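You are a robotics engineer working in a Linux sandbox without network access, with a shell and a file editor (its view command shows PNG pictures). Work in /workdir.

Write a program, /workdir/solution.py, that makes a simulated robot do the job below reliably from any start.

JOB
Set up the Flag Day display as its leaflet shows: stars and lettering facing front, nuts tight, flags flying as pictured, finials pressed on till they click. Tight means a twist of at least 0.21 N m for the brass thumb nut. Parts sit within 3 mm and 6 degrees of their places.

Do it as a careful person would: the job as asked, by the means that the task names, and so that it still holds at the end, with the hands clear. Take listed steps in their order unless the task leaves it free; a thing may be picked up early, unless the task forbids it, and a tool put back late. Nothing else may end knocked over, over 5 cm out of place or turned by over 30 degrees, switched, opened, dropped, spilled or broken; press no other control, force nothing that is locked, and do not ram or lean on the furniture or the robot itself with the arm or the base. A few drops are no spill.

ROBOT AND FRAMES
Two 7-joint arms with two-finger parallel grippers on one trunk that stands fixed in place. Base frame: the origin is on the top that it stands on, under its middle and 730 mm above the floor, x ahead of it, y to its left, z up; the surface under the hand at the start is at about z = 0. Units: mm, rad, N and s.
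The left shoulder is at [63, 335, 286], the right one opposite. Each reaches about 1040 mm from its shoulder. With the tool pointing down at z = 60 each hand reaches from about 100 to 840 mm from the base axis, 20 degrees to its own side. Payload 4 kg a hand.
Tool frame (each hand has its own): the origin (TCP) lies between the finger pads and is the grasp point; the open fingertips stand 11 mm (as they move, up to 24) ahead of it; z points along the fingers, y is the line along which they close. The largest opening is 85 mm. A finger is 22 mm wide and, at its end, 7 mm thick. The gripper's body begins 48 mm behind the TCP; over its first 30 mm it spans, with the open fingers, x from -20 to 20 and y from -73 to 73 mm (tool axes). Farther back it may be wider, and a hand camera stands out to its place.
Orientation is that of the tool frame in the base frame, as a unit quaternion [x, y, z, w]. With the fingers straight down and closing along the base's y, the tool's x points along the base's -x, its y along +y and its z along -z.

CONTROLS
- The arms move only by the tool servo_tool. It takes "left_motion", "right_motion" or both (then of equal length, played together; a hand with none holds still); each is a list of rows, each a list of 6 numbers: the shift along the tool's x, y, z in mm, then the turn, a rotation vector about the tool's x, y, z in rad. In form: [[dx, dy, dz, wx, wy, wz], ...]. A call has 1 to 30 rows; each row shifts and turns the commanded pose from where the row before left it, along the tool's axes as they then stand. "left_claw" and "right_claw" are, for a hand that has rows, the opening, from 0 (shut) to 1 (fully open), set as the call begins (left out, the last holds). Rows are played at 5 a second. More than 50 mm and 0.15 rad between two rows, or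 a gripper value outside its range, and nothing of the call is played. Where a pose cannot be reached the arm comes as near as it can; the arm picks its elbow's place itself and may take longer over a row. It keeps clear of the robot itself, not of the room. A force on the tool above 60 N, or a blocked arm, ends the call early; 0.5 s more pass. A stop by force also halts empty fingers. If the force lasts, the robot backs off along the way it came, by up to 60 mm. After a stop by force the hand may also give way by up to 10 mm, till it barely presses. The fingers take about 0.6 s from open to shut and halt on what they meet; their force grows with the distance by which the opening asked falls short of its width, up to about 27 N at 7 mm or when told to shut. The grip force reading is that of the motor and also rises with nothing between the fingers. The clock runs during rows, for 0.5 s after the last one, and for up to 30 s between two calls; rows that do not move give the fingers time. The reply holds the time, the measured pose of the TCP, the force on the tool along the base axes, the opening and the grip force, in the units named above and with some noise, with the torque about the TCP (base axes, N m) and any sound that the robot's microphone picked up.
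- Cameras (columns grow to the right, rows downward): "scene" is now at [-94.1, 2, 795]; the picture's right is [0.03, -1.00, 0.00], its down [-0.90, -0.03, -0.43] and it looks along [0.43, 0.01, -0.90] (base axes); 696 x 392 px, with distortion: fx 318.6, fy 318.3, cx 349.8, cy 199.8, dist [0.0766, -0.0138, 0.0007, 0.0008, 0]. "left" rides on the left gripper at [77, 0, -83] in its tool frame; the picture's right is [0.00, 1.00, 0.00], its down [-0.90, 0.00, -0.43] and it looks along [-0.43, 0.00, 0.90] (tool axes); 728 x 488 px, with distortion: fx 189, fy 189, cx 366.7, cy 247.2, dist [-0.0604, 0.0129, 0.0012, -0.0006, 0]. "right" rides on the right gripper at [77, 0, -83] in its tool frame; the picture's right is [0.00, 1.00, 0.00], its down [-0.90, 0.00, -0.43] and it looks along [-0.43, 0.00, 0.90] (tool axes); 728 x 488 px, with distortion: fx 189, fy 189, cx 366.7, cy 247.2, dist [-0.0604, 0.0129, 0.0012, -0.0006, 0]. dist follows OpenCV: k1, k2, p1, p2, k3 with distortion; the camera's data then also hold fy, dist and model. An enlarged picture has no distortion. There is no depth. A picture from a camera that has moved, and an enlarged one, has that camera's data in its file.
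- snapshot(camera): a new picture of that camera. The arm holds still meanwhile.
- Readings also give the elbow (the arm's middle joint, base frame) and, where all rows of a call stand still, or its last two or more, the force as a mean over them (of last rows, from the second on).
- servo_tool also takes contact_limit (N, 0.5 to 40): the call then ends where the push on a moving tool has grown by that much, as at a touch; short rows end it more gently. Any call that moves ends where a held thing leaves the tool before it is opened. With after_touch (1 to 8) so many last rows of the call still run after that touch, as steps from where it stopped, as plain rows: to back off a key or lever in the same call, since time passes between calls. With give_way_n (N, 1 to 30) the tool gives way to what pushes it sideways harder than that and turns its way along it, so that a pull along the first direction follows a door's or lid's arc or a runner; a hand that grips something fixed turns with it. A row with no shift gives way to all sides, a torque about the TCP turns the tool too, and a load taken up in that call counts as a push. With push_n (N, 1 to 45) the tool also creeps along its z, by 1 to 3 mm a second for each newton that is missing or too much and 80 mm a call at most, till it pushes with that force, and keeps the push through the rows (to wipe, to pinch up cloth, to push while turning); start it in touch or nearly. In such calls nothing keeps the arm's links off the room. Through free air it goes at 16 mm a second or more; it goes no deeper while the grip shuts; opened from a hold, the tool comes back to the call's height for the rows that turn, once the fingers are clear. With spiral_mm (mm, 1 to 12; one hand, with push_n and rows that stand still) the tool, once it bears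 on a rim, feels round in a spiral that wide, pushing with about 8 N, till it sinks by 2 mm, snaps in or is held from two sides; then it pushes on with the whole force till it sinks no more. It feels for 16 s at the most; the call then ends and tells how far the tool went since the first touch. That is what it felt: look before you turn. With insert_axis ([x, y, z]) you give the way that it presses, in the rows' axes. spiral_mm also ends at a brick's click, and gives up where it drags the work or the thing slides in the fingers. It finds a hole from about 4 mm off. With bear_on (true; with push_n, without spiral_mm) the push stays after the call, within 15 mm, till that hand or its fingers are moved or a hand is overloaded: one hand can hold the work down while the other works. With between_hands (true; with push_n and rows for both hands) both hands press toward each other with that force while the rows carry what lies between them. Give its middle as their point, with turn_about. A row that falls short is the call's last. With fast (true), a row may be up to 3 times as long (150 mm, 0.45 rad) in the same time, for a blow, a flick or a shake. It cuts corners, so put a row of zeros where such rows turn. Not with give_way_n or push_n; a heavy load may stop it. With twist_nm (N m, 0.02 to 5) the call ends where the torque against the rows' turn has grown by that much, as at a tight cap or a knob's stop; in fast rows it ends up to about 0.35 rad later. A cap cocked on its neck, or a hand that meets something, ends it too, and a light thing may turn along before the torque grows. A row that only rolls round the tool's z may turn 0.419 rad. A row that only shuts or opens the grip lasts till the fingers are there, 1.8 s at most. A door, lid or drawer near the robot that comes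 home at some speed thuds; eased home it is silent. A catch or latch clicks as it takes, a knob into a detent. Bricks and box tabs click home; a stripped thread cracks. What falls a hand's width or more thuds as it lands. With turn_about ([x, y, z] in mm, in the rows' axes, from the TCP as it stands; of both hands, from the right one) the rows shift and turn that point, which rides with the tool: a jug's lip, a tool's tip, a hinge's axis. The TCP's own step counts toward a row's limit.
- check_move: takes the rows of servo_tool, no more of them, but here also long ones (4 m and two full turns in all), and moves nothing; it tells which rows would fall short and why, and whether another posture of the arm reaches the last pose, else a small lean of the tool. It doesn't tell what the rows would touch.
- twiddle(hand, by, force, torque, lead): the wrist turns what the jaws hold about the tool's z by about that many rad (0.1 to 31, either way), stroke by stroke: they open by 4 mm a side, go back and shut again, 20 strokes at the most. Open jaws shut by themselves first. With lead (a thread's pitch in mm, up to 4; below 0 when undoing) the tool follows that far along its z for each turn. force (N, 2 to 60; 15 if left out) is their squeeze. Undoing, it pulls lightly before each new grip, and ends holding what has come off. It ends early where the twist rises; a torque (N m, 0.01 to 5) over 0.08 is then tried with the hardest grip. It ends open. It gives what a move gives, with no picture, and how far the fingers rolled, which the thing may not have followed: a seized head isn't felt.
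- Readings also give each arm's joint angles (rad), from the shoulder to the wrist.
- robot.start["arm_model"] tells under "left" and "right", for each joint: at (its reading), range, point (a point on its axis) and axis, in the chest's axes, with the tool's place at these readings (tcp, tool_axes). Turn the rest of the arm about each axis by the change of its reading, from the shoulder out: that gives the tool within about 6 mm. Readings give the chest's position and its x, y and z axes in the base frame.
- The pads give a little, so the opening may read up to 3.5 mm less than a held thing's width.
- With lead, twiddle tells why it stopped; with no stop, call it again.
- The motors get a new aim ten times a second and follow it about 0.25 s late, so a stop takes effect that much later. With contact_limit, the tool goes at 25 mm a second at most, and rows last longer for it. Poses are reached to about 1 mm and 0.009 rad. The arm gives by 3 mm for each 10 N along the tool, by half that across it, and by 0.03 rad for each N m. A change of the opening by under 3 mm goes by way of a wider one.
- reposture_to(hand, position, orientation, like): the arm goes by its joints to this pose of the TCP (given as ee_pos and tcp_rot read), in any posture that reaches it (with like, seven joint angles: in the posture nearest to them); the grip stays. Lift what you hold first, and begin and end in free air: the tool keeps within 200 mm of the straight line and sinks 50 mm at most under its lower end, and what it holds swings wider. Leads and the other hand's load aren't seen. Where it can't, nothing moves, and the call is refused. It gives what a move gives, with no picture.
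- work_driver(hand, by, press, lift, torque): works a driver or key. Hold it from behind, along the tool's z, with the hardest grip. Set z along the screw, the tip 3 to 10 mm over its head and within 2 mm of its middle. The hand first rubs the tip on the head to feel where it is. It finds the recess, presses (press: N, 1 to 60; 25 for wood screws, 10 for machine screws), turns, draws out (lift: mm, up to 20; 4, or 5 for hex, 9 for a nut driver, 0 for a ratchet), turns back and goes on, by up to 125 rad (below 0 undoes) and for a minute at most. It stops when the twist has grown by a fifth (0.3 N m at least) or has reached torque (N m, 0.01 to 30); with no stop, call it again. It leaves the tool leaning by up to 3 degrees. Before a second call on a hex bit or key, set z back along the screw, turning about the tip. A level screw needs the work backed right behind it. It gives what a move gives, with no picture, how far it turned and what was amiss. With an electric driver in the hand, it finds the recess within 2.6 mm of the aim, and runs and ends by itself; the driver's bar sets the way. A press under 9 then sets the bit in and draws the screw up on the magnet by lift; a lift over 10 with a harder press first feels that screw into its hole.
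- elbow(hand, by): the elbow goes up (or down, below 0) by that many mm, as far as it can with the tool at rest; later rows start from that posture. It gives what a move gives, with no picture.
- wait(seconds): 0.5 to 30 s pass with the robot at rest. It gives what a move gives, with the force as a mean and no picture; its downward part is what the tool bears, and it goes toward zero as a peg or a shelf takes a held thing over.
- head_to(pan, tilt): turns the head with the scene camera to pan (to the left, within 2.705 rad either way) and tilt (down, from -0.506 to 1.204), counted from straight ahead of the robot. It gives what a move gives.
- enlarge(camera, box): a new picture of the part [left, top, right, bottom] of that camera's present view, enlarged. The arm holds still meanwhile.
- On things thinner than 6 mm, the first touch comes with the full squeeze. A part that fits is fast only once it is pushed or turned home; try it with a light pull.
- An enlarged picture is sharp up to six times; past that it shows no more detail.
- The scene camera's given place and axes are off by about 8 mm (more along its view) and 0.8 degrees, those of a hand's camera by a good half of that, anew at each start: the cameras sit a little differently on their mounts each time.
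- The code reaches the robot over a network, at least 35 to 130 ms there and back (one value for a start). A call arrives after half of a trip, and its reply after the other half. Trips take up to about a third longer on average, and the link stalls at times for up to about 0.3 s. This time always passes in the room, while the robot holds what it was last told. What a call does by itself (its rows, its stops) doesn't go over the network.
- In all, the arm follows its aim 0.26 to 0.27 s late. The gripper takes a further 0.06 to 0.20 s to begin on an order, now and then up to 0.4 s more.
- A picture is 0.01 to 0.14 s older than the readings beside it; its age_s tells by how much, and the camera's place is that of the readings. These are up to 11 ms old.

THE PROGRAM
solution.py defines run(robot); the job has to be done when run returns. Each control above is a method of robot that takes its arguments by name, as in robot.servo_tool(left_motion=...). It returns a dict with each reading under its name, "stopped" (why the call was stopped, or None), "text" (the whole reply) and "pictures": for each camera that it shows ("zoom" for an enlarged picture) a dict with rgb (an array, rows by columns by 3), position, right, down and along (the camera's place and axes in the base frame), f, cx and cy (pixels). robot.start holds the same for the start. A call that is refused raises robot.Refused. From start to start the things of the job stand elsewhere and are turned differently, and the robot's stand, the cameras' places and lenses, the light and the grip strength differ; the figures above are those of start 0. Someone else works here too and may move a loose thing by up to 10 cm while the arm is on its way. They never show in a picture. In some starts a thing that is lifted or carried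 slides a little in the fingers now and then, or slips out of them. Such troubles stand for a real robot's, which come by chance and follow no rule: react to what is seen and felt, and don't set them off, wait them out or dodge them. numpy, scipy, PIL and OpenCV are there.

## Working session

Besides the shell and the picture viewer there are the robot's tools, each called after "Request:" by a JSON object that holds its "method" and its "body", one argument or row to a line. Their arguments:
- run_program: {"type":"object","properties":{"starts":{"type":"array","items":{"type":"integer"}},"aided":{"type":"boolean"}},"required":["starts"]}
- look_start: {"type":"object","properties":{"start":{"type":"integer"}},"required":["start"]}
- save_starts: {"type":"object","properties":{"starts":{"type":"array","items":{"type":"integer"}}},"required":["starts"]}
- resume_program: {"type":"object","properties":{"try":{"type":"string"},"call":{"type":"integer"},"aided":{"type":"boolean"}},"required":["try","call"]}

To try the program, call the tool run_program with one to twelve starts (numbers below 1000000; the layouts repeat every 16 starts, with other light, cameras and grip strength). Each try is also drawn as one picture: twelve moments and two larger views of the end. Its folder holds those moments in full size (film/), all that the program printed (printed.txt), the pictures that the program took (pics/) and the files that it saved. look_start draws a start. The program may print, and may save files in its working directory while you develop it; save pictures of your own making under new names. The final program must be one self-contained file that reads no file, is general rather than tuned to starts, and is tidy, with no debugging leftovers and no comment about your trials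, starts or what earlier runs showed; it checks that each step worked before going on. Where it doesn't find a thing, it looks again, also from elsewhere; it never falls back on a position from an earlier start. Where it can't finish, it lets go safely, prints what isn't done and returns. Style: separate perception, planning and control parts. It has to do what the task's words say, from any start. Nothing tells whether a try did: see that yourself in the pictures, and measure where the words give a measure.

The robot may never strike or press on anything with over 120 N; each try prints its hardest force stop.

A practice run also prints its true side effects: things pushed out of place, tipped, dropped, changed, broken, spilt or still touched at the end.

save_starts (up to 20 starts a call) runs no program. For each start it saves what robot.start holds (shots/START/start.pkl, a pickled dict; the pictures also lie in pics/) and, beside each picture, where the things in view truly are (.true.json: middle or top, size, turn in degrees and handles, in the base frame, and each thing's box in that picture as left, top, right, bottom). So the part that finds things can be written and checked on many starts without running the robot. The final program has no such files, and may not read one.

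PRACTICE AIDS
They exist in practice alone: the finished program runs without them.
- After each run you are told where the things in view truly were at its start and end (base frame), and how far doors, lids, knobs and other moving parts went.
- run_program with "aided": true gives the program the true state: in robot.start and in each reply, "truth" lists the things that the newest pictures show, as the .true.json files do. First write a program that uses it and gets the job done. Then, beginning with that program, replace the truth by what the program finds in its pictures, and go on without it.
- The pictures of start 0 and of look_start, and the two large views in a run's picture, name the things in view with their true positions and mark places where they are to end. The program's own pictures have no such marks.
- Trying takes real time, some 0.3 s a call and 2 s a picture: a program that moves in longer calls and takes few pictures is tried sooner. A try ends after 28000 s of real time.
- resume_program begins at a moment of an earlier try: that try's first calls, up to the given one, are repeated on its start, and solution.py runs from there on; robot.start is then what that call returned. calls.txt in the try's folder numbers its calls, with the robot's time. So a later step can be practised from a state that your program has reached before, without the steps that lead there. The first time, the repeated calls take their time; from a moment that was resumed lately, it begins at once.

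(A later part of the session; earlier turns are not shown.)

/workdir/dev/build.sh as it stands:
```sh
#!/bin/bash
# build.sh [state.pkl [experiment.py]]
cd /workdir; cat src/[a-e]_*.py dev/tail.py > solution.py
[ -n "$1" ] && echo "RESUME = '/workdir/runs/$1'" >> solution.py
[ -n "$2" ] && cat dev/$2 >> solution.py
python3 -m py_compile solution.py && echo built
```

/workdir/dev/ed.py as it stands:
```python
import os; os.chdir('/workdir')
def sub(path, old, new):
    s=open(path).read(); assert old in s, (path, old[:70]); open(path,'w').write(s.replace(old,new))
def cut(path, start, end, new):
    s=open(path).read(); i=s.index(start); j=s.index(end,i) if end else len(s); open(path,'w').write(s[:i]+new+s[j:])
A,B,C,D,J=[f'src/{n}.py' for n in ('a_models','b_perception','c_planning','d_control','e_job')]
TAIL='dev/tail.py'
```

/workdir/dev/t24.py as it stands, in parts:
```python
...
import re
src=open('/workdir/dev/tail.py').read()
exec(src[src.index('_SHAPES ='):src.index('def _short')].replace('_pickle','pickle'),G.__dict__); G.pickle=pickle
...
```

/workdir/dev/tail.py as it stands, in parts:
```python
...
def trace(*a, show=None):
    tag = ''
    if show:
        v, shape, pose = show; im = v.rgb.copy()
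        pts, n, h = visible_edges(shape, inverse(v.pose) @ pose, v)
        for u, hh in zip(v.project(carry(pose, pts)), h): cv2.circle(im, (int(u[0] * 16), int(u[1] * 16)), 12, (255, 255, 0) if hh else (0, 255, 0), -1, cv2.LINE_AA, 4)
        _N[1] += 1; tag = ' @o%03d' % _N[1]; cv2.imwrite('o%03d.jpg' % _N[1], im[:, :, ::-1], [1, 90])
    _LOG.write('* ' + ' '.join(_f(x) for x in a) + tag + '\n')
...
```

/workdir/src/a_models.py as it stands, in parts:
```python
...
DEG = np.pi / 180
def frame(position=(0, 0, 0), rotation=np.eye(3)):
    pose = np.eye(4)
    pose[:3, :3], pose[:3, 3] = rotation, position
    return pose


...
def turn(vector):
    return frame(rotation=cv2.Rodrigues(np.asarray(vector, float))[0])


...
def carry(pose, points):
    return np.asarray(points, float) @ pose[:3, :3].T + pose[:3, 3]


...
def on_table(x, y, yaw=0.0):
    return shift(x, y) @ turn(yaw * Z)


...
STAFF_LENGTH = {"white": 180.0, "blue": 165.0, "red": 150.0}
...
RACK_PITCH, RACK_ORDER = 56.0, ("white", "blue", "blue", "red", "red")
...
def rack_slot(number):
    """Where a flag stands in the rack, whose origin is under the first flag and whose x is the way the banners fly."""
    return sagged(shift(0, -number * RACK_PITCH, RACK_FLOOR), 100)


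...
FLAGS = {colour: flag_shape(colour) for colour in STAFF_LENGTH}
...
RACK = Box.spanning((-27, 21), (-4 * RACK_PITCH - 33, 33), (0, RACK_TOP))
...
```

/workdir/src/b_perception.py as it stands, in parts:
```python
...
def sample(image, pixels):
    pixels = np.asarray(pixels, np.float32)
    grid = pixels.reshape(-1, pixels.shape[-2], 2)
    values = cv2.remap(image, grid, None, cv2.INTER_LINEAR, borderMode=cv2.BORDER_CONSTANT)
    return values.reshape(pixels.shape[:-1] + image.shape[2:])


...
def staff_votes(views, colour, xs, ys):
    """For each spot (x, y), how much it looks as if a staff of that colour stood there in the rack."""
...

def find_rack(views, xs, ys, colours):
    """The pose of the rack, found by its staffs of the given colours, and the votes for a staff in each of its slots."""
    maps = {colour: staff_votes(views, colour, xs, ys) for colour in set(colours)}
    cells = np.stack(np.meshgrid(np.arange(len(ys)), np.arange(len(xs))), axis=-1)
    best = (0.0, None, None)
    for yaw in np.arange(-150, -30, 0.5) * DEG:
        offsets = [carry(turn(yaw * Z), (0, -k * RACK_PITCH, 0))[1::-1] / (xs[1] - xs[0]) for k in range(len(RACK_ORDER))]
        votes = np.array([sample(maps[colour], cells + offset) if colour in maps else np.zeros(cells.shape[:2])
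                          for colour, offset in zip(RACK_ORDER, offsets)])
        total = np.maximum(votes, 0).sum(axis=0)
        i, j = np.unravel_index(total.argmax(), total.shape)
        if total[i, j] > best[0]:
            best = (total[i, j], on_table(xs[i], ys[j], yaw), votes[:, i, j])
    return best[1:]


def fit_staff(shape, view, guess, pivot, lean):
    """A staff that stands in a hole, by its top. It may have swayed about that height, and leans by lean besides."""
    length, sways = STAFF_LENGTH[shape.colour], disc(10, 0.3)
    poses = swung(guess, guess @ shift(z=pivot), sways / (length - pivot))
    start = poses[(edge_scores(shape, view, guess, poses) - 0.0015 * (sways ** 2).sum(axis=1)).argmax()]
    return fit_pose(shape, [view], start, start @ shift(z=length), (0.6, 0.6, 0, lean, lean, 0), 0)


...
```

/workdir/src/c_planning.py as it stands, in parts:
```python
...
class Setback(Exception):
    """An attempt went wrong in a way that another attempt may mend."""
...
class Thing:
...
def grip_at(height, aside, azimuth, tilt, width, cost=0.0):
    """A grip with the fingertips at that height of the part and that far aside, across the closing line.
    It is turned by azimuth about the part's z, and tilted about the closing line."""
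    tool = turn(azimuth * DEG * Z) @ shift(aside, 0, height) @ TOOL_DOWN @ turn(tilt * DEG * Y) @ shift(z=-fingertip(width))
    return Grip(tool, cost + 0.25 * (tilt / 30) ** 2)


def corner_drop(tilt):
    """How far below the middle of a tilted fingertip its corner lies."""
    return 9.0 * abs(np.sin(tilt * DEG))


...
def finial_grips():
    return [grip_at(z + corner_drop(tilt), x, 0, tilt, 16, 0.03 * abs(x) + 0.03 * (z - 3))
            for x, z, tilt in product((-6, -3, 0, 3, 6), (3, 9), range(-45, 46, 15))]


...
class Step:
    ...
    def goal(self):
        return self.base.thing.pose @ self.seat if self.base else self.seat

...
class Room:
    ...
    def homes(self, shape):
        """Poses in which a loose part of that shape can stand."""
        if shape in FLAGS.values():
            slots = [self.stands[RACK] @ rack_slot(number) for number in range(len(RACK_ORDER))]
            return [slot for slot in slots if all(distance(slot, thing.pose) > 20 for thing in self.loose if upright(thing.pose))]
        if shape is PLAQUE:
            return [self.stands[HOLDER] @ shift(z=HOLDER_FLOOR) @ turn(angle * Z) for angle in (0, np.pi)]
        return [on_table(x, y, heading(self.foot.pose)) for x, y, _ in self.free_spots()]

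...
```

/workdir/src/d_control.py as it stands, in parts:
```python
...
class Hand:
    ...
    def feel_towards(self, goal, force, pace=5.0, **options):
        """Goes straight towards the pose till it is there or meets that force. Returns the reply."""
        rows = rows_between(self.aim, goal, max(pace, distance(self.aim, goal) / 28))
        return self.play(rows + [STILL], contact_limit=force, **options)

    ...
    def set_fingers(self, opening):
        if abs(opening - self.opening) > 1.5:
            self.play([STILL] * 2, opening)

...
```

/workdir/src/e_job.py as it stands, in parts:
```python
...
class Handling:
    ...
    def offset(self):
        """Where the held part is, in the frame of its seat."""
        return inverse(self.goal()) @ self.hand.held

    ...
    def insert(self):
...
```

```bash
cd /workdir; sed -n 1,340p src/e_job.py
```

```text
# ======================================================================================
# The job
# ======================================================================================

def around(pose, points, margin):
    """The points as the pose carries them, spread out by the margin."""
    return np.vstack([carry(pose, points) + margin * way for way in np.vstack([np.eye(3), -np.eye(3)])])


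def square(centre, half, top=0.0):
    return block((centre[0] - half, centre[0] + half), (centre[1] - half, centre[1] + half), (0, top))


class Workplace:
    """The robot at its table: gets the hands about and keeps what is known of the room up to date."""

    def __init__(self, robot):
        self.link = Link(robot)
        self.head, self.hands = Head(self.link), {side: Hand(self.link, side) for side in ("left", "right")}
        self.hand = None        # the hand that is at work; the other one is parked
        self.searches = 0       # how often a part has gone missing
        columns = [hand.arm.boxes(hand.posture)[0] for hand in self.hands.values()]
        self.room = Room(columns, min(-430.0, self.hands["right"].rightmost() - 12))

    # ---- Getting about ----

    def obstacles(self, hand=None):
        other = next(other for other in self.hands.values() if other is not (hand or self.hand))
        return self.room.boxes() + other.arm.boxes(other.posture)

    def travel(self, goal, posture):
        self.hand.travel(goal, posture, self.obstacles())

    def park(self, hand):
        if np.abs(hand.posture - hand.arm.parked)[:6].max() > 0.1:
            hand.travel(hand.arm.forward(hand.arm.parked[None])[0][0], hand.arm.parked, self.obstacles(hand))

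    def take_over(self, side):
        """Brings that hand into play."""
        if self.hand is not self.hands[side]:
            if self.hand:
                self.park(self.hand)
            self.hand = self.hands[side]
        if not self.hand.calibrated:
            self.calibrate()

    def go_to_view(self, target, span, **wishes):
        if not self.hand.load:
            self.hand.set_fingers(FULL_OPENING)
        tool, posture, cost = best_viewpoint(self.hand.arm, target, span, self.hand.bulk(), self.obstacles(), **wishes)
        if not np.isfinite(cost):
            raise Setback("no place to look from")
        self.travel(tool, posture)

    # ---- Looking ----

    def look(self, points, screens=()):
        """A view from the working hand that knows what stands in the way."""
        fixed = TRUNK + [leaflet.boxes()[0] for leaflet in self.room.leaflets] + self.room.columns
        return self.hand.look(points, fixed + list(screens))

    def find_foot(self):
        """Finds the foot and the leaflets with the head's camera."""
        for pan in (-0.15, 0.3, -0.6):
            view = self.head.look(pan)
            leaflets = [Thing(LEAFLET, pose) for pose in find_leaflets(view)]
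            view.screens = TRUNK + [box for hand in self.hands.values() for box in hand.arm.boxes(hand.posture)]
            view.screens += [leaflet.boxes()[0] for leaflet in leaflets]
            fits = [fit for _, fit in find_on_table(view, [FOOT], lambda point: 100 < point[0] < 650)]
            if fits and leaflets:
                self.room.foot, self.room.leaflets = Thing(FOOT, max(fits, key=lambda fit: fit.count).pose), leaflets
                return
        raise Setback("the foot is not in sight")

    def calibrate(self):
        """Measures where the hand's camera really sits, and where the foot is, from views around the foot."""
        hand, foot, views = self.hand, self.room.foot, []
        span = max([260] + [box.corners()[:, 2].max() + 170 for box in boxes_of(self.room.mounted)])
        for offset, azimuth in ((0, -90), (-75, 180), (75, 180), (0, 90)):
            self.go_to_view(foot.pose[:3, 3] + offset * Y, span, azimuth=azimuth * DEG)
            if hand.camera.wood is None:
                hand.look()
            views.append(self.look(around(foot.pose, FOOT.points, 30), boxes_of(self.room.mounted)))
        guesses = [fit.pose for view in views[1:3] for _, fit in find_on_table(view, [FOOT])] if not self.room.mounted else []
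        guess = min(guesses, key=lambda pose: distance(pose, foot.pose), default=foot.pose)
        fit, mount = fit_mount(views, hand.mount, guess)
        for view in views:
            view.pose = view.tool @ mount
        pose = face_by_holes(FOOT, views, fit.pose) if not self.room.mounted else fit.pose
        if not fit.holds(0.6) or pose is None:
            raise Setback("the foot is not clear in the pictures")
        fit, hand.mount = fit_mount(views, mount, pose)
        trace("calibrated", fit.pose, fit)
        hand.calibrated = True
        self.room.move_foot(fit.pose)

    def refind_display(self):
        """Looks from two sides whether the foot, with what is mounted on it, has been moved, and where to."""
        def refined(pose):
            for view, screens in zip(views, fixed):
                view.screens = screens + [box.moved(pose @ inverse(foot.pose)) for box in boxes_of(self.room.mounted)]
            return fit_on_table(FOOT, views, pose, 6)

        foot, views = self.room.foot, []
        span, asides = (320, (-0.7, 0.7)) if self.hand.load in (PLINTH, ARCH) else (400, (0.0,))    # these block the view ahead
        for azimuth in (-90, 90):
            self.go_to_view(foot.pose[:3, 3], span, azimuth=azimuth * DEG, asides=asides)
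            views.append(self.look(square(foot.pose[:3, 3], 230), self.hand.load_boxes()))
        fixed, top = [view.screens for view in views], [foot, *self.room.mounted[:2]][-1]
        raised = replace(top.shape, rests=[shift(z=top.pose[2, 3])])
        found = [fit.pose for view in views for _, fit in find_on_table(view, [raised], lambda point: np.linalg.norm(point - top.pose[:3, 3]) < 170)]
        found = [min((pose, pose @ turn(np.pi * Z)), key=lambda option: angle_between(option, top.pose)) for pose in found]
        fit = max((refined(pose @ inverse(top.pose) @ foot.pose) for pose in [top.pose] + found), key=lambda option: option.score)
        trace("display", inverse(foot.pose) @ fit.pose, fit, show=(views[0], FOOT, fit.pose))
        if fit.holds(0.7) and np.linalg.norm(carry(fit.pose, FOOT.points) - carry(foot.pose, FOOT.points), axis=1).max() > 2:
            self.room.move_foot(fit.pose)

    def on_free_table(self, point):
        behind = any(y > 0 and abs(x) < LEAFLET_HALF for x, y, _ in (carry(inverse(leaflet.pose), point) for leaflet in self.room.leaflets))
        near = 30 < point[0] < 720 and point[1] < self.room.foot.pose[1, 3] + 500
        return near and not behind and self.room.foot.boxes()[0].gaps(point) > 5

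    def note(self, outline, fit, view):
        """Enters a loose part that was seen, or sharpens what is known of it."""
        shape, pose = PART_OF.get(outline, outline), fit.pose
        if shape is ARCH:
            pose = face_by_holes(ARCH, [view], pose)
        if outline is PLAQUE_IN_HOLDER:
            pose = face_by_lettering([view], pose) if fit.holds(0.85, 0.6) and fit.count > 22 else None
        same = [thing for thing in self.room.known(shape) if np.linalg.norm(thing.middle() - Thing(shape, fit.pose).middle()) < 16]
        certainty = fit.score - 100 * (outline is FALLEN_FINIAL)     # from afar, one that stands can look as if it lay
        if pose is not None and all(thing.certainty < certainty for thing in same):
            self.room.loose = [thing for thing in self.room.loose if thing not in same] + [Thing(shape, pose, certainty, outline)]
            if shape is PLAQUE:
                self.room.stands[HOLDER] = self.room.known(PLAQUE)[0].pose @ shift(z=-HOLDER_FLOOR)

    def scan(self, centre, azimuth=None):
        """Looks at the table around that spot and notes the loose parts on it."""
        self.go_to_view(centre * (1, 1, 0), 330, azimuth=azimuth)
        view = self.look(square(centre, 170), boxes_of(self.room.mounted))
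        for outlines in ([PLINTH], [ARCH], [NUT, FINIAL] + [FALLEN_FINIAL] * (self.searches > 0), [PLAQUE_IN_HOLDER]):
            if self.room.missing(PART_OF.get(outlines[-1], outlines[-1]), self.room.mounted):
                for outline, fit in find_on_table(view, outlines, self.on_free_table):
                    trace("seen", outline.name, fit.pose, fit)
                    self.note(outline, fit, view)

    def scan_rack(self):
        centre, views = self.room.foot.pose[:3, 3] - 270 * Y, []
        for dx in (90, -90):
            self.go_to_view(centre + (dx, 110, 100), 300, azimuth=-90 * DEG)
            views.append(self.look(square(centre, 190, 190), boxes_of(self.room.mounted)))
        rack, votes = find_rack(views, np.arange(60, 620, 2.0), np.arange(centre[1] - 220, centre[1] + 150, 2.0), RACK_ORDER)
        trace("rack", rack, votes)
        if votes.max() < 0.3:
            raise Setback("no flag is seen in the rack")
        self.room.loose = [thing for thing in self.room.loose if thing.shape not in FLAGS.values()]
        self.room.loose += [Thing(FLAGS[colour], rack @ rack_slot(k)) for k, colour in enumerate(RACK_ORDER) if votes[k] > 0.3]
        self.room.stands[RACK] = rack
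        beyond = RACK.moved(rack).corners()[:, 1].min() - BANNER_LENGTH
        edge = find_table_edge(views, np.arange(beyond - 250, beyond, 2.0))
        trace("edge", edge, beyond)
        self.room.right_limit = min(self.room.right_limit, beyond - 30 if edge is None else edge + 5)

    def search(self, shapes, near, most=None):
        """Scans the table from that spot outwards, and from two sides, till all parts of these shapes are known."""
        foot = self.room.foot.pose[:3, 3]
        spots = [np.array([x, foot[1] + dy, 0.0]) for x, dy in product((190, 420), (-220, -20, 180, 380))]
        spots = [near] + sorted(spots, key=lambda spot: np.linalg.norm(spot - near))
        for azimuth, spot in list(product((2.0 * self.searches or None, 2.0 * self.searches + np.pi / 2), spots))[:most]:
            if any(self.room.missing(shape, self.room.things()) for shape in shapes):
                with suppress(Setback):
                    self.scan(spot, azimuth)

    def survey(self):
        for hand in self.hands.values():
            self.park(hand)
        self.find_foot()
        self.take_over("right")
        foot = self.room.foot.pose[:3, 3]
        for dx, dy in ((110, 0), (-130, 0), (-40, 250)):
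            self.scan(foot + (dx, dy, 0))
        self.scan_rack()
        self.search((PLINTH, ARCH, NUT, PLAQUE, FINIAL), foot + (-100, 100, 0), most=6)
        for thing in self.room.things():
            trace(thing.shape.name, thing.pose, thing.certainty)

    def look_again(self, shape, near):
        """Looks for a missing part: near that spot, and everywhere if there is no other one to go on with."""
        self.searches += 1
        if shape in FLAGS.values():
            self.scan_rack()
        else:
            self.search([shape], near, most=2 if self.room.known(shape) else None)

    def sight_flag(self, step, finial=None):
        """Where the flag of that step really is and how its banner flies; None if it, or the finial on it, is not there."""
        flag = Thing(step.shape, sagged(step.goal(), SOCKET_DEPTH / 2))
        banner, normal = flag.boxes()[1], self.room.foot.pose[:3, 1]
        top = carry(flag.pose @ finial_seat(flag.shape.colour), FINIAL.points)
        screens = boxes_of(thing for thing in self.room.mounted if thing not in (step.thing, finial))
        for attempt in range(3):
            if attempt or not self.hand.sees(np.vstack([banner.corners(), top]), normal):
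                azimuth = (None, 90 * DEG, -90 * DEG)[attempt]
                self.go_to_view(banner.pose[:3, 3], 190 + 40 * attempt, azimuth=azimuth, across=normal, asides=(0.0, -0.8, 0.8))
            view = self.look(np.vstack([around(flag.pose, flag.shape.points, 15), around(np.eye(4), top, 8), banner.corners()]), screens)
            fits = fit_crowned_staff(flag.shape, view, flag.pose) if finial else [fit_mounted_staff(flag.shape, view, flag.pose)]
            pose, agreement = find_banner(flag.shape, view, fits[0].pose)
            trace("flag", *fits, inverse(flag.pose) @ pose, agreement, show=(view, flag.shape, fits[0].pose))
            if all(fit.holds(0.4) for fit in fits) and agreement > 0.45:
                return pose
        return None


class Handling:
    """Takes one part, in the working hand, from where it lies to the seat of its step."""

    def __init__(self, place, step):
        self.place, self.room, self.hand = place, place.room, place.hand
        self.step, self.shape = step, step.shape
        self.like = np.eye(4)       # how the part is to be turned in its seat, among the turns that are alike
        self.correction = np.eye(4)     # takes the seat to where the hand's camera sees it
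        self.source = None          # the part as it lay
        self.taken_at = None        # the tool's pose when it took the part
        self.way_out = Z            # the way the hand came in

    def goal(self):
        return self.correction @ self.step.goal() @ self.like

    def offset(self):
        """Where the held part is, in the frame of its seat."""
        return inverse(self.goal()) @ self.hand.held

    def tool_for(self, offset):
        return self.goal() @ offset @ inverse(self.hand.in_hand)

    # ---- Taking and letting go ----

    def fetch(self, plan):
        hand, thing = self.hand, plan.thing
        hand.set_fingers(self.step.width + self.step.play)
        self.place.travel(plan.pick.hover, plan.pick.posture)
        self.room.loose.remove(thing)
        view = self.place.look(around(thing.pose, self.shape.points, 12), boxes_of(self.room.mounted))
        if self.shape in FLAGS.values() and upright(thing.pose):
            view.screens += self.room.stand_boxes() + thing.boxes()[1:]
            fit, needed = fit_staff(self.shape, view, plan.pick.part, -150, 0.008), 0.55
        else:
            fit, needed = fit_on_table(thing.outline or self.shape, [view], plan.pick.part, 8), 0.62
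        trace("pick", self.step.name, plan.pick.part, fit, show=(view, self.shape, fit.pose))
        if not fit.holds(needed) or distance(fit.pose, thing.pose) > 8:
            raise Setback(f"the part for the {self.step.name} is not where it was")
        goal, self.way_out = fit.pose @ plan.grip, unit(plan.pick.hover[:3, 3] - (plan.pick.part @ plan.grip)[:3, 3])
        hand.feel_towards(goal, 6.0)
        if distance(hand.tool, goal) > 4:
            raise Setback(f"the fingers met something on their way to the part for the {self.step.name}")
        hand.squeeze()
        if not hand.holds(self.step.width):
            raise Setback(f"the fingers missed the part for the {self.step.name}")
        self.source, self.taken_at = replace(thing, pose=fit.pose), hand.tool
        hand.load, hand.in_hand = self.shape, frame((inverse(hand.tool) @ goal)[:3, 3] * (1, 0, 1)) @ inverse(plan.grip)
        hand.move_by(self.source.way_out(), 10.0)

    def let_go(self):
        self.hand.set_fingers(max(self.step.width, self.hand.opening) + 5)
        self.hand.load = None
        self.hand.move_by(HOVER * self.way_out)

    def put_back(self):
        """Sets the held part down where it was taken from."""
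        back = Handling(self.place, self.step.towards(self.source.pose))
        back.hover()
        if back.step.entry > 1:
            back.enter(np.eye(4), 4.0)
        self.hand.feel_towards(back.tool_for(shift(z=-8)), 4.0, 1.5)
        back.let_go()
        self.room.loose.append(replace(self.source, pose=back.goal()))

    def set_down(self):
        """Lowers the part, as it is held, onto a free spot of the table."""
        hand, bulk = self.hand, self.hand.bulk()
        lowest = (carry(hand.tool, bulk[:, :3])[:, 2] - bulk[:, 3]).min()
        tools = np.array([shift(*(spot - hand.held[:3, 3])[:2], 30 - lowest) @ hand.tool for spot in self.room.free_spots()])
        costs, postures = rate(hand.arm, tools[:, None], bulk, self.place.obstacles())
        if not np.isfinite(costs.min()):
            raise DeadEnd(f"there is no room to set the {self.step.name} down")
        self.place.travel(tools[costs.argmin()], postures[costs.argmin()])
        hand.feel_towards(shift(z=-45) @ hand.aim, 3.0, 2.0)
        self.way_out = Z
        self.let_go()

    # ---- Measuring ----

    def measure_grip(self, slide=2.0):
        """Measures how the part sits in the fingers; slide is how far it may have slid along its own z.
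        Returns how far that is from what was thought."""
        hand, shape, before = self.hand, self.shape, self.hand.held
        if not hand.holds(self.step.width):
            raise Setback(f"the {self.step.name} slipped out of the fingers")
        pads, screens = carry(hand.tool, (fingertip(self.step.width) - 8) * Z), boxes_of(self.room.mounted)
        sight = around(before, shape.points, 12)
        if shape in FLAGS.values():
            screens.append(Box.spanning((-12, 12), (-6, 6), (-20, 24)).moved(hand.tool))
            sight = around(before, np.outer((0, 90), Z), 26)
        view = self.place.look(sight, screens)
        fit = locate_held(shape, view, view.tool @ hand.in_hand, pads, slide)
        trace("in hand", inverse(view.tool @ hand.in_hand) @ fit.pose, fit, show=(view, shape, fit.pose))
        if fit.holds(0.5):
            hand.in_hand = inverse(view.tool) @ fit.pose
        return np.linalg.norm(carry(hand.held, shape.points) - carry(before, shape.points), axis=1).max()

    def measure_base(self):
        """Measures the part that this one goes on, in the same pose of the hand. Returns whether it is plainly in its place."""
        if not self.step.base:
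            return True
        base, seat = self.step.base.thing, self.step.goal()
        screens = self.hand.load_boxes()
        screens += boxes_of(thing for thing in self.room.mounted if thing is not base and (base.shape is FOOT or thing.shape is not PLINTH))
        if base.shape in FLAGS.values():
            view = self.place.look(carry(seat, block((-25, 25), (-25, 25), (-60, 30))), screens + base.boxes()[1:])
            fit, play = fit_staff(base.shape, view, base.pose, SOCKET_DEPTH / 2, 0.003), 11.0
        else:
            view = self.place.look(around(base.pose, base.shape.points, 10), screens)
            fit, play = fit_pose(base.shape, [view], base.pose, base.pose, (1, 1, 0, 0, 0, 0.01), 4), 2.2
        trace("base", (inverse(seat) @ fit.pose @ inverse(base.pose) @ seat)[:3, 3], fit, show=(view, base.shape, fit.pose))
        near = distance(fit.pose @ inverse(base.pose) @ seat, seat) < play
        self.correction = fit.pose @ inverse(base.pose) if near and fit.holds(0.5) else np.eye(4)
        return near and fit.holds(0.65)

    def hover(self, tried=None):
        """Brings the held part over its seat, and measures both there."""
        doubted = False
        for _ in range(5):
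            reach = plan_hover(self.hand.arm, self.step, inverse(self.hand.in_hand), self.place.obstacles(), tried)
            self.like, self.way_out = inverse(self.step.goal()) @ reach.part, self.step.goal()[:3, 2]
            self.place.travel(reach.hover, reach.posture)
            moved = self.measure_grip()
            if self.taken_at is not None and self.shape in FLAGS.values() and moved < 4:
                self.source.pose = self.taken_at @ self.hand.in_hand
```

```bash
cd /workdir; sed -n 340,690p src/e_job.py
```

```text
                self.source.pose = self.taken_at @ self.hand.in_hand
            self.taken_at = None
            if moved > 7:
                continue
            if self.measure_base() or doubted:
                return
            self.place.refind_display()
            doubted = True
        raise Setback(f"the {self.step.name} cannot be brought over its seat")

    # ---- Seating ----

    def enter(self, stance, depth, rounds=(2, 8, 14)):
        """Feels the held part, in that pose relative to its seat, into the seat's mouth and that much deeper.
        rounds tells how many spots are tried from one measuring to the next."""
        hand, mouth = self.hand, self.step.entry

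        def tool_at(height):
            return self.tool_for(stance @ shift(*search.aim, height))

        for number, pecks in enumerate(rounds):
            if number:
                hand.move_by(18 * self.way_out)
                self.measure_grip(0.4)
                self.measure_base()
            search = HoleSearch()
            hand.feel_towards(tool_at(mouth + 3), 4.0)
            for peck in range(pecks):
                top = tool_at((inverse(stance) @ self.offset())[2, 3] + 1.5 * (peck > 0))
                rows = rows_between(hand.aim, top, 3.0) + [STILL] + rows_between(top, tool_at(mouth - depth - 2.5), 0.8)
                hand.play(rows[:29] + [STILL], contact_limit=3.0)
                *spot, height = (inverse(stance) @ self.offset())[:3, 3]
                trace("enter", search.aim, inverse(stance) @ self.offset())
                if not hand.holds(self.step.width):
                    raise Setback(f"the {self.step.name} slipped out of the fingers")
                if height < mouth - depth:
                    hand.in_hand = hand.in_hand @ shift(*-(spot + search.aim) / 2)
                    return
                search.missed_at(np.array(spot))
            if abs(mouth - height) > 0.9:
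                hand.in_hand = hand.in_hand @ shift(z=mouth - height)
        raise Setback(f"the {self.step.name} does not go in")

    def touch_off(self):
        """Touches the top of the stud beside the nut's bore, which tells how far the nut stands out of the fingers."""
        hand, mouth, beside = self.hand, self.step.entry, frame(4 * self.hand.tool[:3, 1])
        hand.feel_towards(beside @ self.tool_for(shift(z=mouth + 4)), 3.0)
        if not hand.feel_towards(beside @ self.tool_for(shift(z=mouth - 6)), 2.5, 0.8)["stopped"]:
            raise Setback(f"the stud for the {self.step.name} is not felt")
        trace("touch off", self.offset())
        hand.in_hand = hand.in_hand @ shift(z=mouth - self.offset()[2, 3])
        hand.move_by(4 * self.way_out)
        self.measure_grip(0.1)

    def slide_home(self):
        for force in (4.0, 6.0, 10.0, 14.0, 14.0):
            if self.offset()[2, 3] > 6:
                self.hand.feel_towards(self.tool_for(shift(z=3)), force + 2, 2.5)
            touched = self.hand.feel_towards(self.tool_for(shift(z=min(self.offset()[2, 3], 0) - 5)), force, 0.8)["stopped"]
            trace("home", self.offset())
            if touched and self.offset()[2, 3] < 2.5:
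                return
            if self.offset()[2, 3] < -8:
                break
        if not touched or self.offset()[2, 3] > 9:
            raise Setback(f"the {self.step.name} does not come home")

    def slot_in(self):
        """Sets the plaque in with its held end first, and draws that end against the end of the slot."""
        hand, end = self.hand, np.sign(inverse(self.hand.in_hand)[0, 3]) * X

        def slanted(inset, height, angle):
            return frame((PLAQUE_HALF - inset) * end + height * Z) @ turn(angle * np.cross(Z, end)) @ frame(-PLAQUE_HALF * end)

        self.enter(slanted(6, 0, 6 * DEG), 4.0)
        for height, angle in ((5, 6 * DEG), (1, 0.0)):
            inset = PLAQUE_HALF - carry(inverse(self.goal()) @ hand.aim @ hand.in_hand, PLAQUE_HALF * end) @ end
            hand.feel_towards(self.tool_for(slanted(inset + 0.5, height, angle)), 4.0, 1.0)
            hand.feel_towards(frame((inset + 5) * self.goal()[:3, :3] @ end) @ hand.aim, 2.5, 0.8)
            trace("drawn", self.offset())

    def press_on(self):
        """Presses the finial on till it clicks: as it is held, and if it slides in the fingers, on its point."""
        hand, clicks = self.hand, self.place.link.clicks
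        for depth, force in ((5.5, 11.0), (9.0, 7.0)):
            hand.feel_towards(self.tool_for(shift(z=-depth)), force, 0.8)
            trace("pressed", force, self.offset())
            if self.place.link.clicks > clicks:
                return
        hand.set_fingers(self.step.width + 5)
        hand.load = None
        for force in (16.0, 26.0):
            tips, over = hand.aim @ shift(z=fingertip(4)), self.goal() @ shift(z=FINIAL_HEIGHT + 12)
            hand.glide(frame(over[:3, 3] - tips[:3, 3]) @ hand.aim, 10.0)
            hand.set_fingers(4.0)
            hand.feel_towards(frame(-26 * self.way_out) @ hand.aim, force, 0.9)
            if self.place.link.clicks > clicks:
                return hand.move_by(12 * self.way_out)
        raise Setback(f"the {self.step.name} does not click")

    def screw_down(self):
        """Turns the nut, which is held on the start of its thread, stroke by stroke till it is tight."""
        hand, width, goal, lead = self.hand, self.step.width, self.goal(), THREAD_PITCH / (2 * np.pi)
        back, forth = free_roll(hand.arm, hand.posture, hand_balls(width + 9) + (0, 0, -3, 0), self.place.obstacles())
        trace("roll", back, forth)
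        if forth - back < 0.7:
            raise Setback(f"no room to turn the {self.step.name}")
        first = [self.tool_for(shift(z=THREAD_LENGTH - 0.5 - lead * roll) @ turn(-roll * Z))
                 for roll in np.arange(0, min(forth, 3.0) + 0.01, 0.13)]
        hand.play(rows_through([hand.aim] + first))
        turned = roll = 0.13 * (len(first) - 1)
        hand.load, seated = None, False
        for _ in range(int(75 / (forth - back)) + 3):
            height = 0.0 if seated else max(THREAD_LENGTH - lead * turned, 0.0)
            start = goal @ shift(z=height) @ turn(-back * Z) @ grip_at(2.3, 0, 0, 0, width).tool
            there = hand.aim @ turn((back - roll) * Z)
            hand.play([STILL] * 2 + rolling_rows(back - roll) + rows_between(there, start, 5.0), width + 8)
            if seated:
                hand.squeeze()
                twists = []
                for _ in range(int(min(2.4, forth - back) / 0.15)):
                    hand.play(rolling_rows(0.15), 0.0)
                    twists.append(-hand.reading("torque") @ hand.tool[:3, 2])
                trace("twists", np.array(twists))
                if max(twists) > TIGHT:
                    return
                roll, seated = back + 0.15 * len(twists), False
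            else:
                reply = hand.play([STILL] * 3 + rolling_rows(forth - back, min(height, lead * (forth - back))), 0.0, twist_nm=0.16)
                roll = back + (-heading(inverse(goal @ turn(-back * Z)) @ hand.tool @ TOOL_DOWN) + 0.3) % (2 * np.pi) - 0.3
                turned, seated = turned + roll - back, bool(reply["stopped"])
                trace("stroke", turned, hand.posture, hand.reading("elbow"))
                if not hand.holds(width):
                    raise Setback(f"the {self.step.name} is not on its stud")
        raise Setback(f"the {self.step.name} does not get tight")

    def insert(self):
        if self.shape is PLAQUE:
            self.slot_in()
        elif self.shape is NUT:
            self.touch_off()
            self.enter(np.eye(4), 1.3)
            self.screw_down()
        elif self.shape is FINIAL:
            self.enter(np.eye(4), 3.0, rounds=(2, 2, 3))
            self.press_on()
        else:
            self.enter(np.eye(4), 6.0)
            self.slide_home()

    def turn_flag(self, plan, angle):
        """Turns a flag in its socket by its finial."""
        hand, finial = self.hand, plan.pick.part
        self.way_out = finial[:3, 2]
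        hand.set_fingers(self.step.width + self.step.play)
        self.place.travel(plan.pick.hover, plan.pick.posture)
        if not hand.feel_towards(finial @ plan.grip, 3.0)["stopped"]:
            hand.squeeze()
        if hand.holds(self.step.width):
            hand.glide(finial @ turn(angle * Z) @ plan.grip, 1.0)
        self.let_go()

    def back_out(self):
        """Draws the held part out of its seat, if it is in or near it."""
        x, y, height = self.offset()[:3, 3]
        if np.hypot(x, y) < 25 and -30 < height < self.step.entry + 15:
            self.hand.feel_towards(frame((self.step.entry + 20 - height) * self.way_out) @ self.hand.aim, 10.0)

    def seat(self):
        for attempt in range(4):
            try:
                if attempt == 2:
                    self.place.refind_display()
                self.hover(self.goal() if attempt else None)
                checkpoint(self.place, step=self.step, like=self.like)
                return self.insert()
            except Setback as setback:
                trace("setback while seating:", setback)
                if not self.hand.load or not self.hand.holds(self.step.width):
                    raise
                self.back_out()
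        raise Setback(f"the {self.step.name} cannot be seated")

    def inspect(self):
        """Checks that the part sits in its place, and enters it as mounted; or else, if it is there at all, as loose."""
        goal = self.step.goal() @ self.like
        if self.shape in FLAGS.values():
            self.step.thing = Thing(self.shape, sagged(goal, SOCKET_DEPTH / 2))
            self.room.mounted.append(self.step.thing)
            try:
                pose = self.place.sight_flag(self.step)
            finally:
                self.room.mounted.pop()
                self.step.thing = None
        elif self.shape is FINIAL:
            pose = goal
        else:
            screens = boxes_of(thing for thing in [self.room.foot] + self.room.mounted if self.shape is not PLINTH)
            view = self.place.look(around(goal, self.shape.points, 12), screens)
            sigma = (2, 0.3, 6, 0.02, 0.08, 0) if self.shape is PLAQUE else (0.6, 0.6, 4, 0.02, 0.02, 0.2 * (self.shape is NUT))
            fit = fit_pose(self.shape, [view], goal, goal, sigma, 6)
            trace("inspect", self.step.name, goal, fit, show=(view, self.shape, fit.pose))
            pose = fit.pose if fit.holds(0.3) else None
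        true_state(self.place, self.step)
        if pose is None:
            raise Setback(f"the {self.step.name} is not seen in its place")
        askew = (inverse(goal) @ pose)[2, 3] > 2.8 or goal[:3, 2] @ pose[:3, 2] < np.cos(4.5 * DEG)
        if askew and self.shape is not NUT and not self.step.retaken:
            trace("MISPLACED", inverse(goal) @ pose)
            self.step.retaken = True
            self.room.loose.append(Thing(self.shape, pose, np.inf))
            raise Setback(f"the {self.step.name} sits askew")
        if self.shape in FLAGS.values():
            goal = sagged(goal, SOCKET_DEPTH / 2) @ turn(heading(inverse(goal) @ pose) * Z)
        self.step.thing = Thing(self.shape, goal)
        self.room.mounted.append(self.step.thing)

    def break_off(self):
        """After a setback: frees the hand, and returns the spot near which the part should be."""
        hand = self.hand
        if hand.load and hand.holds(self.step.width):
            try:
                self.put_back()
            except Setback as setback:
                trace("not put back:", setback)
                hand.feel_towards(shift(z=45) @ hand.aim, 10.0)
                self.set_down()
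        else:
            if hand.load and np.linalg.norm((hand.held - self.source.pose)[:2, 3]) < 25:
                self.room.loose.append(self.source)     # it has most likely fallen back
            hand.load = None
            hand.set_fingers(max(self.step.width, hand.opening) + 5)
            hand.feel_towards(frame(40 * self.way_out) @ hand.aim, 10.0)
        return hand.tool[:3, 3] * (1, 1, 0)


class Job:
    """Goes through the leaflet's steps, and tries again after setbacks."""
    SETBACKS = 6        # in a row

    def __init__(self, robot):
        self.place = Workplace(robot)
        self.arms = [hand.arm for hand in self.place.hands.values()]
        self.foot, self.stages = leaflet_steps()
        self.handling = None
        self.last_spot = None       # where a part was last missed

    def persist(self, action):
        for remaining in reversed(range(self.SETBACKS)):
            try:
                return action()
            except Setback as setback:
                trace("SETBACK", setback)
                if self.handling:
                    handling, self.handling = self.handling, None
                    self.last_spot = handling.break_off()
                if not remaining:
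                    raise

    def do_one_of(self, steps):
        place, room, shape = self.place, self.place.room, steps[0].shape
        checkpoint(place)
        if room.missing(shape, room.things()) and (self.last_spot is not None or not room.known(shape)):
            place.look_again(shape, room.foot.pose[:3, 3] if self.last_spot is None else self.last_spot)
        self.last_spot = None
        if not room.known(shape):
            raise DeadEnd(f"no part for the {steps[0].name} is to be found")
        things = room.known(shape)[:len(steps)]
        plan = plan_stage(self.arms, self.tolls(), steps, things, room)
        if plan is None:
            return self.stand_up(steps[0], things)
        trace("plan", plan.step.name, plan.arm.side, plan.cost, plan.grip)
        place.take_over(plan.arm.side)
        self.handling = Handling(place, plan.step)
        self.handling.fetch(plan)
        self.handling.seat()
        self.handling.let_go()
        self.handling.inspect()
        self.handling = None

    def stand_up(self, step, things):
        """Moves a part that cannot be seated from where it lies to where it stands free."""
        place = self.place
        plan = plan_stage(self.arms, self.tolls(), [step.towards(home) for home in place.room.homes(step.shape)], things, place.room)
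        if plan is None:
            place.room.loose = [thing for thing in place.room.loose if thing not in things]
            raise Setback(f"the part for the {step.name} cannot be got at")
        trace("plan", "standing " + plan.step.name, plan.arm.side, plan.cost, plan.grip)
        place.take_over(plan.arm.side)
        self.handling = Handling(place, step)
        self.handling.fetch(plan)
        self.handling.source, self.handling.taken_at = Thing(step.shape, plan.step.seat, np.inf), None
        self.handling.put_back()
        self.handling = None
        raise Setback(f"the part for the {step.name} had to be moved first")

    def do_all(self):
        if self.foot.thing is None:
            self.persist(self.place.survey)
            self.foot.thing = self.place.room.foot
        for steps in self.stages:
            while todo := [step for step in steps if step.thing is None]:
                self.persist(lambda: self.do_one_of(todo))
        checkpoint(self.place)
        for tolerance in STRAIGHT:
            if not any([self.persist(lambda: self.straighten(finial, tolerance)) for finial in self.stages[-1]]):
                return
        raise Setback("the flags do not stay straight")

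    def straighten(self, finial, tolerance):
        """Looks how the flag under that finial flies and, if need be, turns it. Returns whether it had to."""
        place, flag = self.place, finial.base
        pose = place.sight_flag(flag, finial.thing)
        if pose is None:
            raise Setback(f"the {flag.name} is not seen with its finial")
        flag.thing.pose = pose
        finial.thing.pose, twist = finial.goal(), flag.twist()
        trace("twist", flag.name, twist / DEG)
        true_state(place, flag)
        if abs(twist) < tolerance:
            return False
        plan = plan_regrip(self.arms, self.tolls(), finial, place.room)
        place.take_over(plan.arm.side)
        self.handling = Handling(place, finial)
        self.handling.turn_flag(plan, -twist)
        self.handling, flag.thing.pose = None, pose @ turn(-twist * Z)
        return True

    def tolls(self):
        """What it costs to bring each hand into play."""
        return {side: 0.0 if hand is self.place.hand else 0.25 if hand.calibrated else 0.5 for side, hand in self.place.hands.items()}

    def undone(self):
        return [step.name for steps in self.stages for step in steps if step.thing is None]


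def run(robot):
    job = Job(robot)
    try:
        job.do_all()
    except (Setback, DeadEnd) as reason:
        trace('STOPPED', reason)
        print(f"Stopped, because {reason}. Not done: {', '.join(job.undone()) or 'the last check'}.")
    if job.place.hand and not job.place.hand.load:
        with suppress(Setback):
            job.place.park(job.place.hand)
```

```bash
cd /workdir/dev; cat > /tmp/e1.py <<'EOF'
import sys; sys.path.insert(0,'/workdir/dev')
from ed import *
sub(J,'''            hand.feel_towards(frame((inset + 5) * self.goal()[:3, :3] @ end) @ hand.aim, 2.5, 0.8)
            trace("drawn", self.offset())
''','''            touched = hand.feel_towards(frame((inset + 5) * self.goal()[:3, :3] @ end) @ hand.aim, 2.5, 0.8)["stopped"]
            trace("drawn", self.offset())
        if not touched or self.offset()[2, 3] > 4:
            raise Setback(f"the {self.step.name} does not settle in its slot")
''')
sub(J,'''                return
        hand.set_fingers(self.step.width + 5)
        hand.load = None
        for force in (16.0, 26.0):''','''                return
        if self.offset()[2, 3] > 5:
            raise Setback(f"the {self.step.name} does not go onto the staff")
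        hand.set_fingers(self.step.width + 5)
        hand.load = None
        for force in (16.0, 26.0):''')
sub(C,'''    return [grip_at(z + corner_drop(tilt), x, 0, tilt, 16, 0.03 * abs(x) + 0.03 * (z - 3))''',
'''    """A tilt below zero brings the camera over the finial, which then hides the staff from it."""
    return [grip_at(z + corner_drop(tilt), x, 0, tilt, 16, 0.03 * abs(x) + 0.03 * (z - 3) + max(-tilt, 0) / 60)''')
cut(B,'def find_rack(','def fit_staff(','''def find_rack(views, xs, ys):
    """The pose of the rack, found by the staffs that stand in it."""
    maps = {colour: staff_votes(views, colour, xs, ys) for colour in STAFF_LENGTH}
    cells = np.stack(np.meshgrid(np.arange(len(ys)), np.arange(len(xs))), axis=-1)
    best, rack = -1.0, None
    for yaw in np.arange(-150, -30, 0.5) * DEG:
        offsets = [carry(turn(yaw * Z), (0, -k * RACK_PITCH, 0))[1::-1] / (xs[1] - xs[0]) for k in range(len(RACK_ORDER))]
        total = sum(np.maximum(sample(maps[colour], cells + offset), 0) for colour, offset in zip(RACK_ORDER, offsets))
        i, j = np.unravel_index(total.argmax(), total.shape)
        if total[i, j] > best:
            best, rack = total[i, j], on_table(xs[i], ys[j], yaw)
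    return rack


def filled_slots(views, rack):
    """The numbers of the rack's slots in which a flag stands."""
    spots, near = carry(rack, np.outer(np.arange(len(RACK_ORDER)), -RACK_PITCH * Y)), np.arange(-3.0, 3.1)
    return [k for k, (x, y, _) in enumerate(spots) if staff_votes(views, RACK_ORDER[k], x + near, y + near).max() > 0.3]


''')
cut(J,'        rack, votes = find_rack(','        beyond = RACK.moved','''        racks = [find_rack(views, np.arange(60, 620, 2.0), np.arange(centre[1] - 220, centre[1] + 150, 2.0))]
        racks = [self.room.stands[RACK], *racks] if RACK in self.room.stands else racks
        rack, slots = max(((rack, filled_slots(views, rack)) for rack in racks), key=lambda option: len(option[1]))
        trace("rack", rack, slots)
        if RACK not in self.room.stands and len(slots) < 3:
            raise Setback("the rack of flags is not in sight")
        self.room.loose = [thing for thing in self.room.loose if thing.shape not in FLAGS.values()]
        self.room.loose += [Thing(FLAGS[RACK_ORDER[k]], rack @ rack_slot(k)) for k in slots]
        self.room.stands[RACK] = rack
''')
sub(C,'''            slots = [self.stands[RACK] @ rack_slot(number) for number in range(len(RACK_ORDER))]
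''','''            slots = [self.stands[RACK] @ rack_slot(number) for number, colour in enumerate(RACK_ORDER) if colour == shape.colour]
''')
EOF
python3 /tmp/e1.py && ./build.sh && cat off.py cases.py && cat t37.py && cat dry.py
```

```text
built
import sys,pickle,glob,time,types
G=types.ModuleType('G'); sys.modules['G']=G
exec(compile(''.join(open(f).read() for f in sorted(glob.glob('/workdir/src/[a-e]_*.py'))),'src','exec'),G.__dict__)
from G import *
from mont import mont
np.set_printoptions(precision=2,suppress=True,linewidth=200)
def overlay(v,items):
    im=v.rgb.copy()
    for shape,pose in items:
        pts,n,h=visible_edges(shape,inverse(v.pose)@pose,v)
        for u,hh in zip(v.project(carry(pose,pts)),h): cv2.circle(im,(int(u[0]*16),int(u[1]*16)),12,(255,255,0) if hh else (0,255,0),-1,cv2.LINE_AA,4)
    return im
def show(T): return '(%.2f %.2f %.2f yaw %.2f tilt %.2f)'%(*T[:3,3],heading(T)/DEG,np.arccos(min(1,abs(T[2,2])))/DEG)
G.trace=lambda *a,**k: None
G.checkpoint=G.trace
def load(run,n):
    d=pickle.load(open(f'/workdir/runs/{run}/v{n}.pkl','rb'))
    v=View(dict(rgb=cv2.imdecode(d['png'],1),f=d['f'],cx=d['centre'][0],cy=d['centre'][1]),d['pose']); v.wood,v.tool,v.opening,v.in_hand=d['wood'],d['tool'],d['opening'],d['in_hand']
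    v.screens=[getattr(G,k)(p,h) for k,p,h in d['screens']]; return v
import json
def pic(path):
    d=json.load(open(path+'.json')); d['rgb']=cv2.imread(path+'.png')[:,:,::-1]; return d
from off import *
import re,os
from scipy.spatial.transform import Rotation as Rot
def pose_of(s):
    v=[float(x) for x in s.replace('|',' ').split()]; return frame(v[:3],Rot.from_euler('xyz',np.array(v[3:])*DEG).as_matrix())
def cases(prefixes=('030','031')):
    out=[]
    for d in sorted(d for p in prefixes for d in glob.glob(f'/workdir/runs/{p}_*')):
        run=d.split('/')[-1]; foot,stages=leaflet_steps(); steps={s.name:s for st in stages for s in st}; cal={}; n=0; side='right'; step=None; first={}
        for l in open(d+'/log.txt'):
            if m:=re.match(r"(\d+) enlar \{'(\w+)'",l): n=int(m[1]); side=m[2]
            elif m:=re.match(r'\* calibrated <(.*?)>',l): cal[side]=pose_of(m[1])
            elif m:=re.match(r'\* plan (.*) (left|right) [\d.]+ <(.*?)>',l): step=steps[m[1].replace('standing ','')]; grip=pose_of(m[3]); first={}
            elif m:=re.match(r'\* (in hand|base|pick|inspect|flag) ',l):
                if step is None: continue
                k=first[m[1]]=first.get(m[1],-1)+1
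                foot.thing=Thing(FOOT,cal[side])
                for s in steps.values():
                    g=s.goal(); s.thing=Thing(s.shape,sagged(g,15) if s.shape in FLAGS.values() else g)
                pm=re.search(r'<(.*?)>',l)
                out.append(types.SimpleNamespace(run=run,n=n,kind=m[1],k=k,step=step,side=side,base=step.base.thing.pose,goal=step.thing.pose,line=l,pose=pm and pose_of(pm[1]),grip=grip,
                    sup=float(re.search(r'sup ([\d.]+)',l)[1]),name='%s:%d %s'%(run[1:].replace('_start','/'),n,step.name.replace('finial of the','F'))))
    return out
if __name__=='__main__':
    from collections import Counter
    print(Counter((c.kind,c.step.shape.name,c.k==0) for c in cases()))
from cases import *
C=[c for c in cases() if c.kind=='in hand' and c.k==0 and any(a in c.step.shape.name for a in sys.argv[1:])]
def loc(c,v,guess): return locate_held(c.step.shape,v,guess,carry(v.tool,(fingertip(c.step.width)-8)*Z),2.0)
for c in sorted(C,key=lambda c:c.step.shape.name):
    v=load(c.run,c.n); sh=c.step.shape; g=v.tool@v.in_hand; f=loc(c,v,g); pads=frame(carry(v.tool,(fingertip(c.step.width)-8)*Z),v.tool[:3,:3])
    out=''
    for dz,pv in (((0,.03),(0,-.08),(0,.08),(0,-.15)) if 'flag' in sh.name else ((4,0),(8,0),(3,-.15))):
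        q=pads@turn(pv*Y)@inverse(pads)@f.pose@shift(z=dz); h=loc(c,v,q); out+=' %.1f(%.2f)'%(distance(h.pose,f.pose),h.support)
    print('%-24s %.2f/%.2f n%3d'%(c.name[:24],f.support,f.weakest,f.count),(inverse(g)@f.pose)[:3,3].round(1),out)
from t9 import *
import sys
class R: pass
def world(k):
    s=pickle.load(open(f'/workdir/shots/{k}/start.pkl','rb')); r=R(); r.start=s; r.Refused=Exception
    job=Job(r); P=job.place; room=P.room; th=truth(k)
    room.foot=[t for t in th if t.shape is FOOT][0]; room.loose=[t for t in th if t.shape is not FOOT]; job.foot.thing=room.foot
    v=P.head.camera.view(s['pictures']['scene'],stated_pose(s['pictures']['scene']))
    ls=find_leaflets(v); fp=room.foot.pose[:3,3]
    if not any(abs(l[1,3]-fp[1])<200 for l in ls): ls.append(on_table(fp[0]+200,fp[1]+50,-90*DEG))
    room.leaflets=[Thing(LEAFLET,l) for l in ls]
    w=room.known(FLAGS['white'])[0]; rack=w.pose@shift(z=-RACK_FLOOR); room.stands[RACK]=rack
    room.right_limit=min(room.right_limit,fp[1]-(480 if k==3 else 452))
    room.stands[HOLDER]=room.known(PLAQUE)[0].pose@shift(z=-HOLDER_FLOOR)
    return job
def dry(k):
    job=world(k); P=job.place; room=P.room; arms=[h.arm for h in P.hands.values()]; side='right'; cal={'right'}; out=[]; t0=time.time()
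    for steps in job.stages:
        while todo:=[s for s in steps if s.thing is None]:
            tolls={s:0 if s==side else .25 if s in cal else .5 for s in ('left','right')}
            plan=plan_stage(arms,tolls,todo,room.known(todo[0].shape)[:len(todo)],room)
            if plan is None: out.append('FAIL[%s %s]'%([s.name for s in todo],[t.pose[:2,3] for t in room.known(todo[0].shape)])); print(k,' '.join(out),flush=True); return job
            side=plan.arm.side; cal.add(side); room.loose.remove(plan.thing); st=plan.step
            other=[a for a in arms if a is not plan.arm][0]; boxes=room.boxes()+other.boxes(other.parked)
            reach=seat_reaches(plan.arm,st,[plan.grip],boxes)[0]; start=frame(plan.thing.way_out())@plan.pick.part@plan.grip
            q=plan.arm.solve(start[None],plan.pick.posture[2])[0][0]
            try: n=len(plan_route(plan.arm,start,q,reach.hover,reach.posture,carried_bulk(st.shape,inverse(plan.grip),st.width),boxes))
            except Setback: n=99
            tilt=np.arccos(-plan.grip[2,2])/DEG
            out.append('%s%s:%.1f%s%s'%(''.join(w[0] for w in st.name.split() if w not in('of','the')),'@L' if side=='left' else '',plan.cost,'/%d'%tilt if tilt>20 else '',{2:'',3:'v',99:'NOROUTE'}[n]))
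            st.thing=Thing(st.shape,sagged(reach.part,15) if st.shape in FLAGS.values() else reach.part); room.mounted.append(st.thing)
    print(k,' '.join(out),'%.0fs'%(time.time()-t0),flush=True)
if __name__=='__main__':
    for k in map(int,sys.argv[1:]): dry(k)
```

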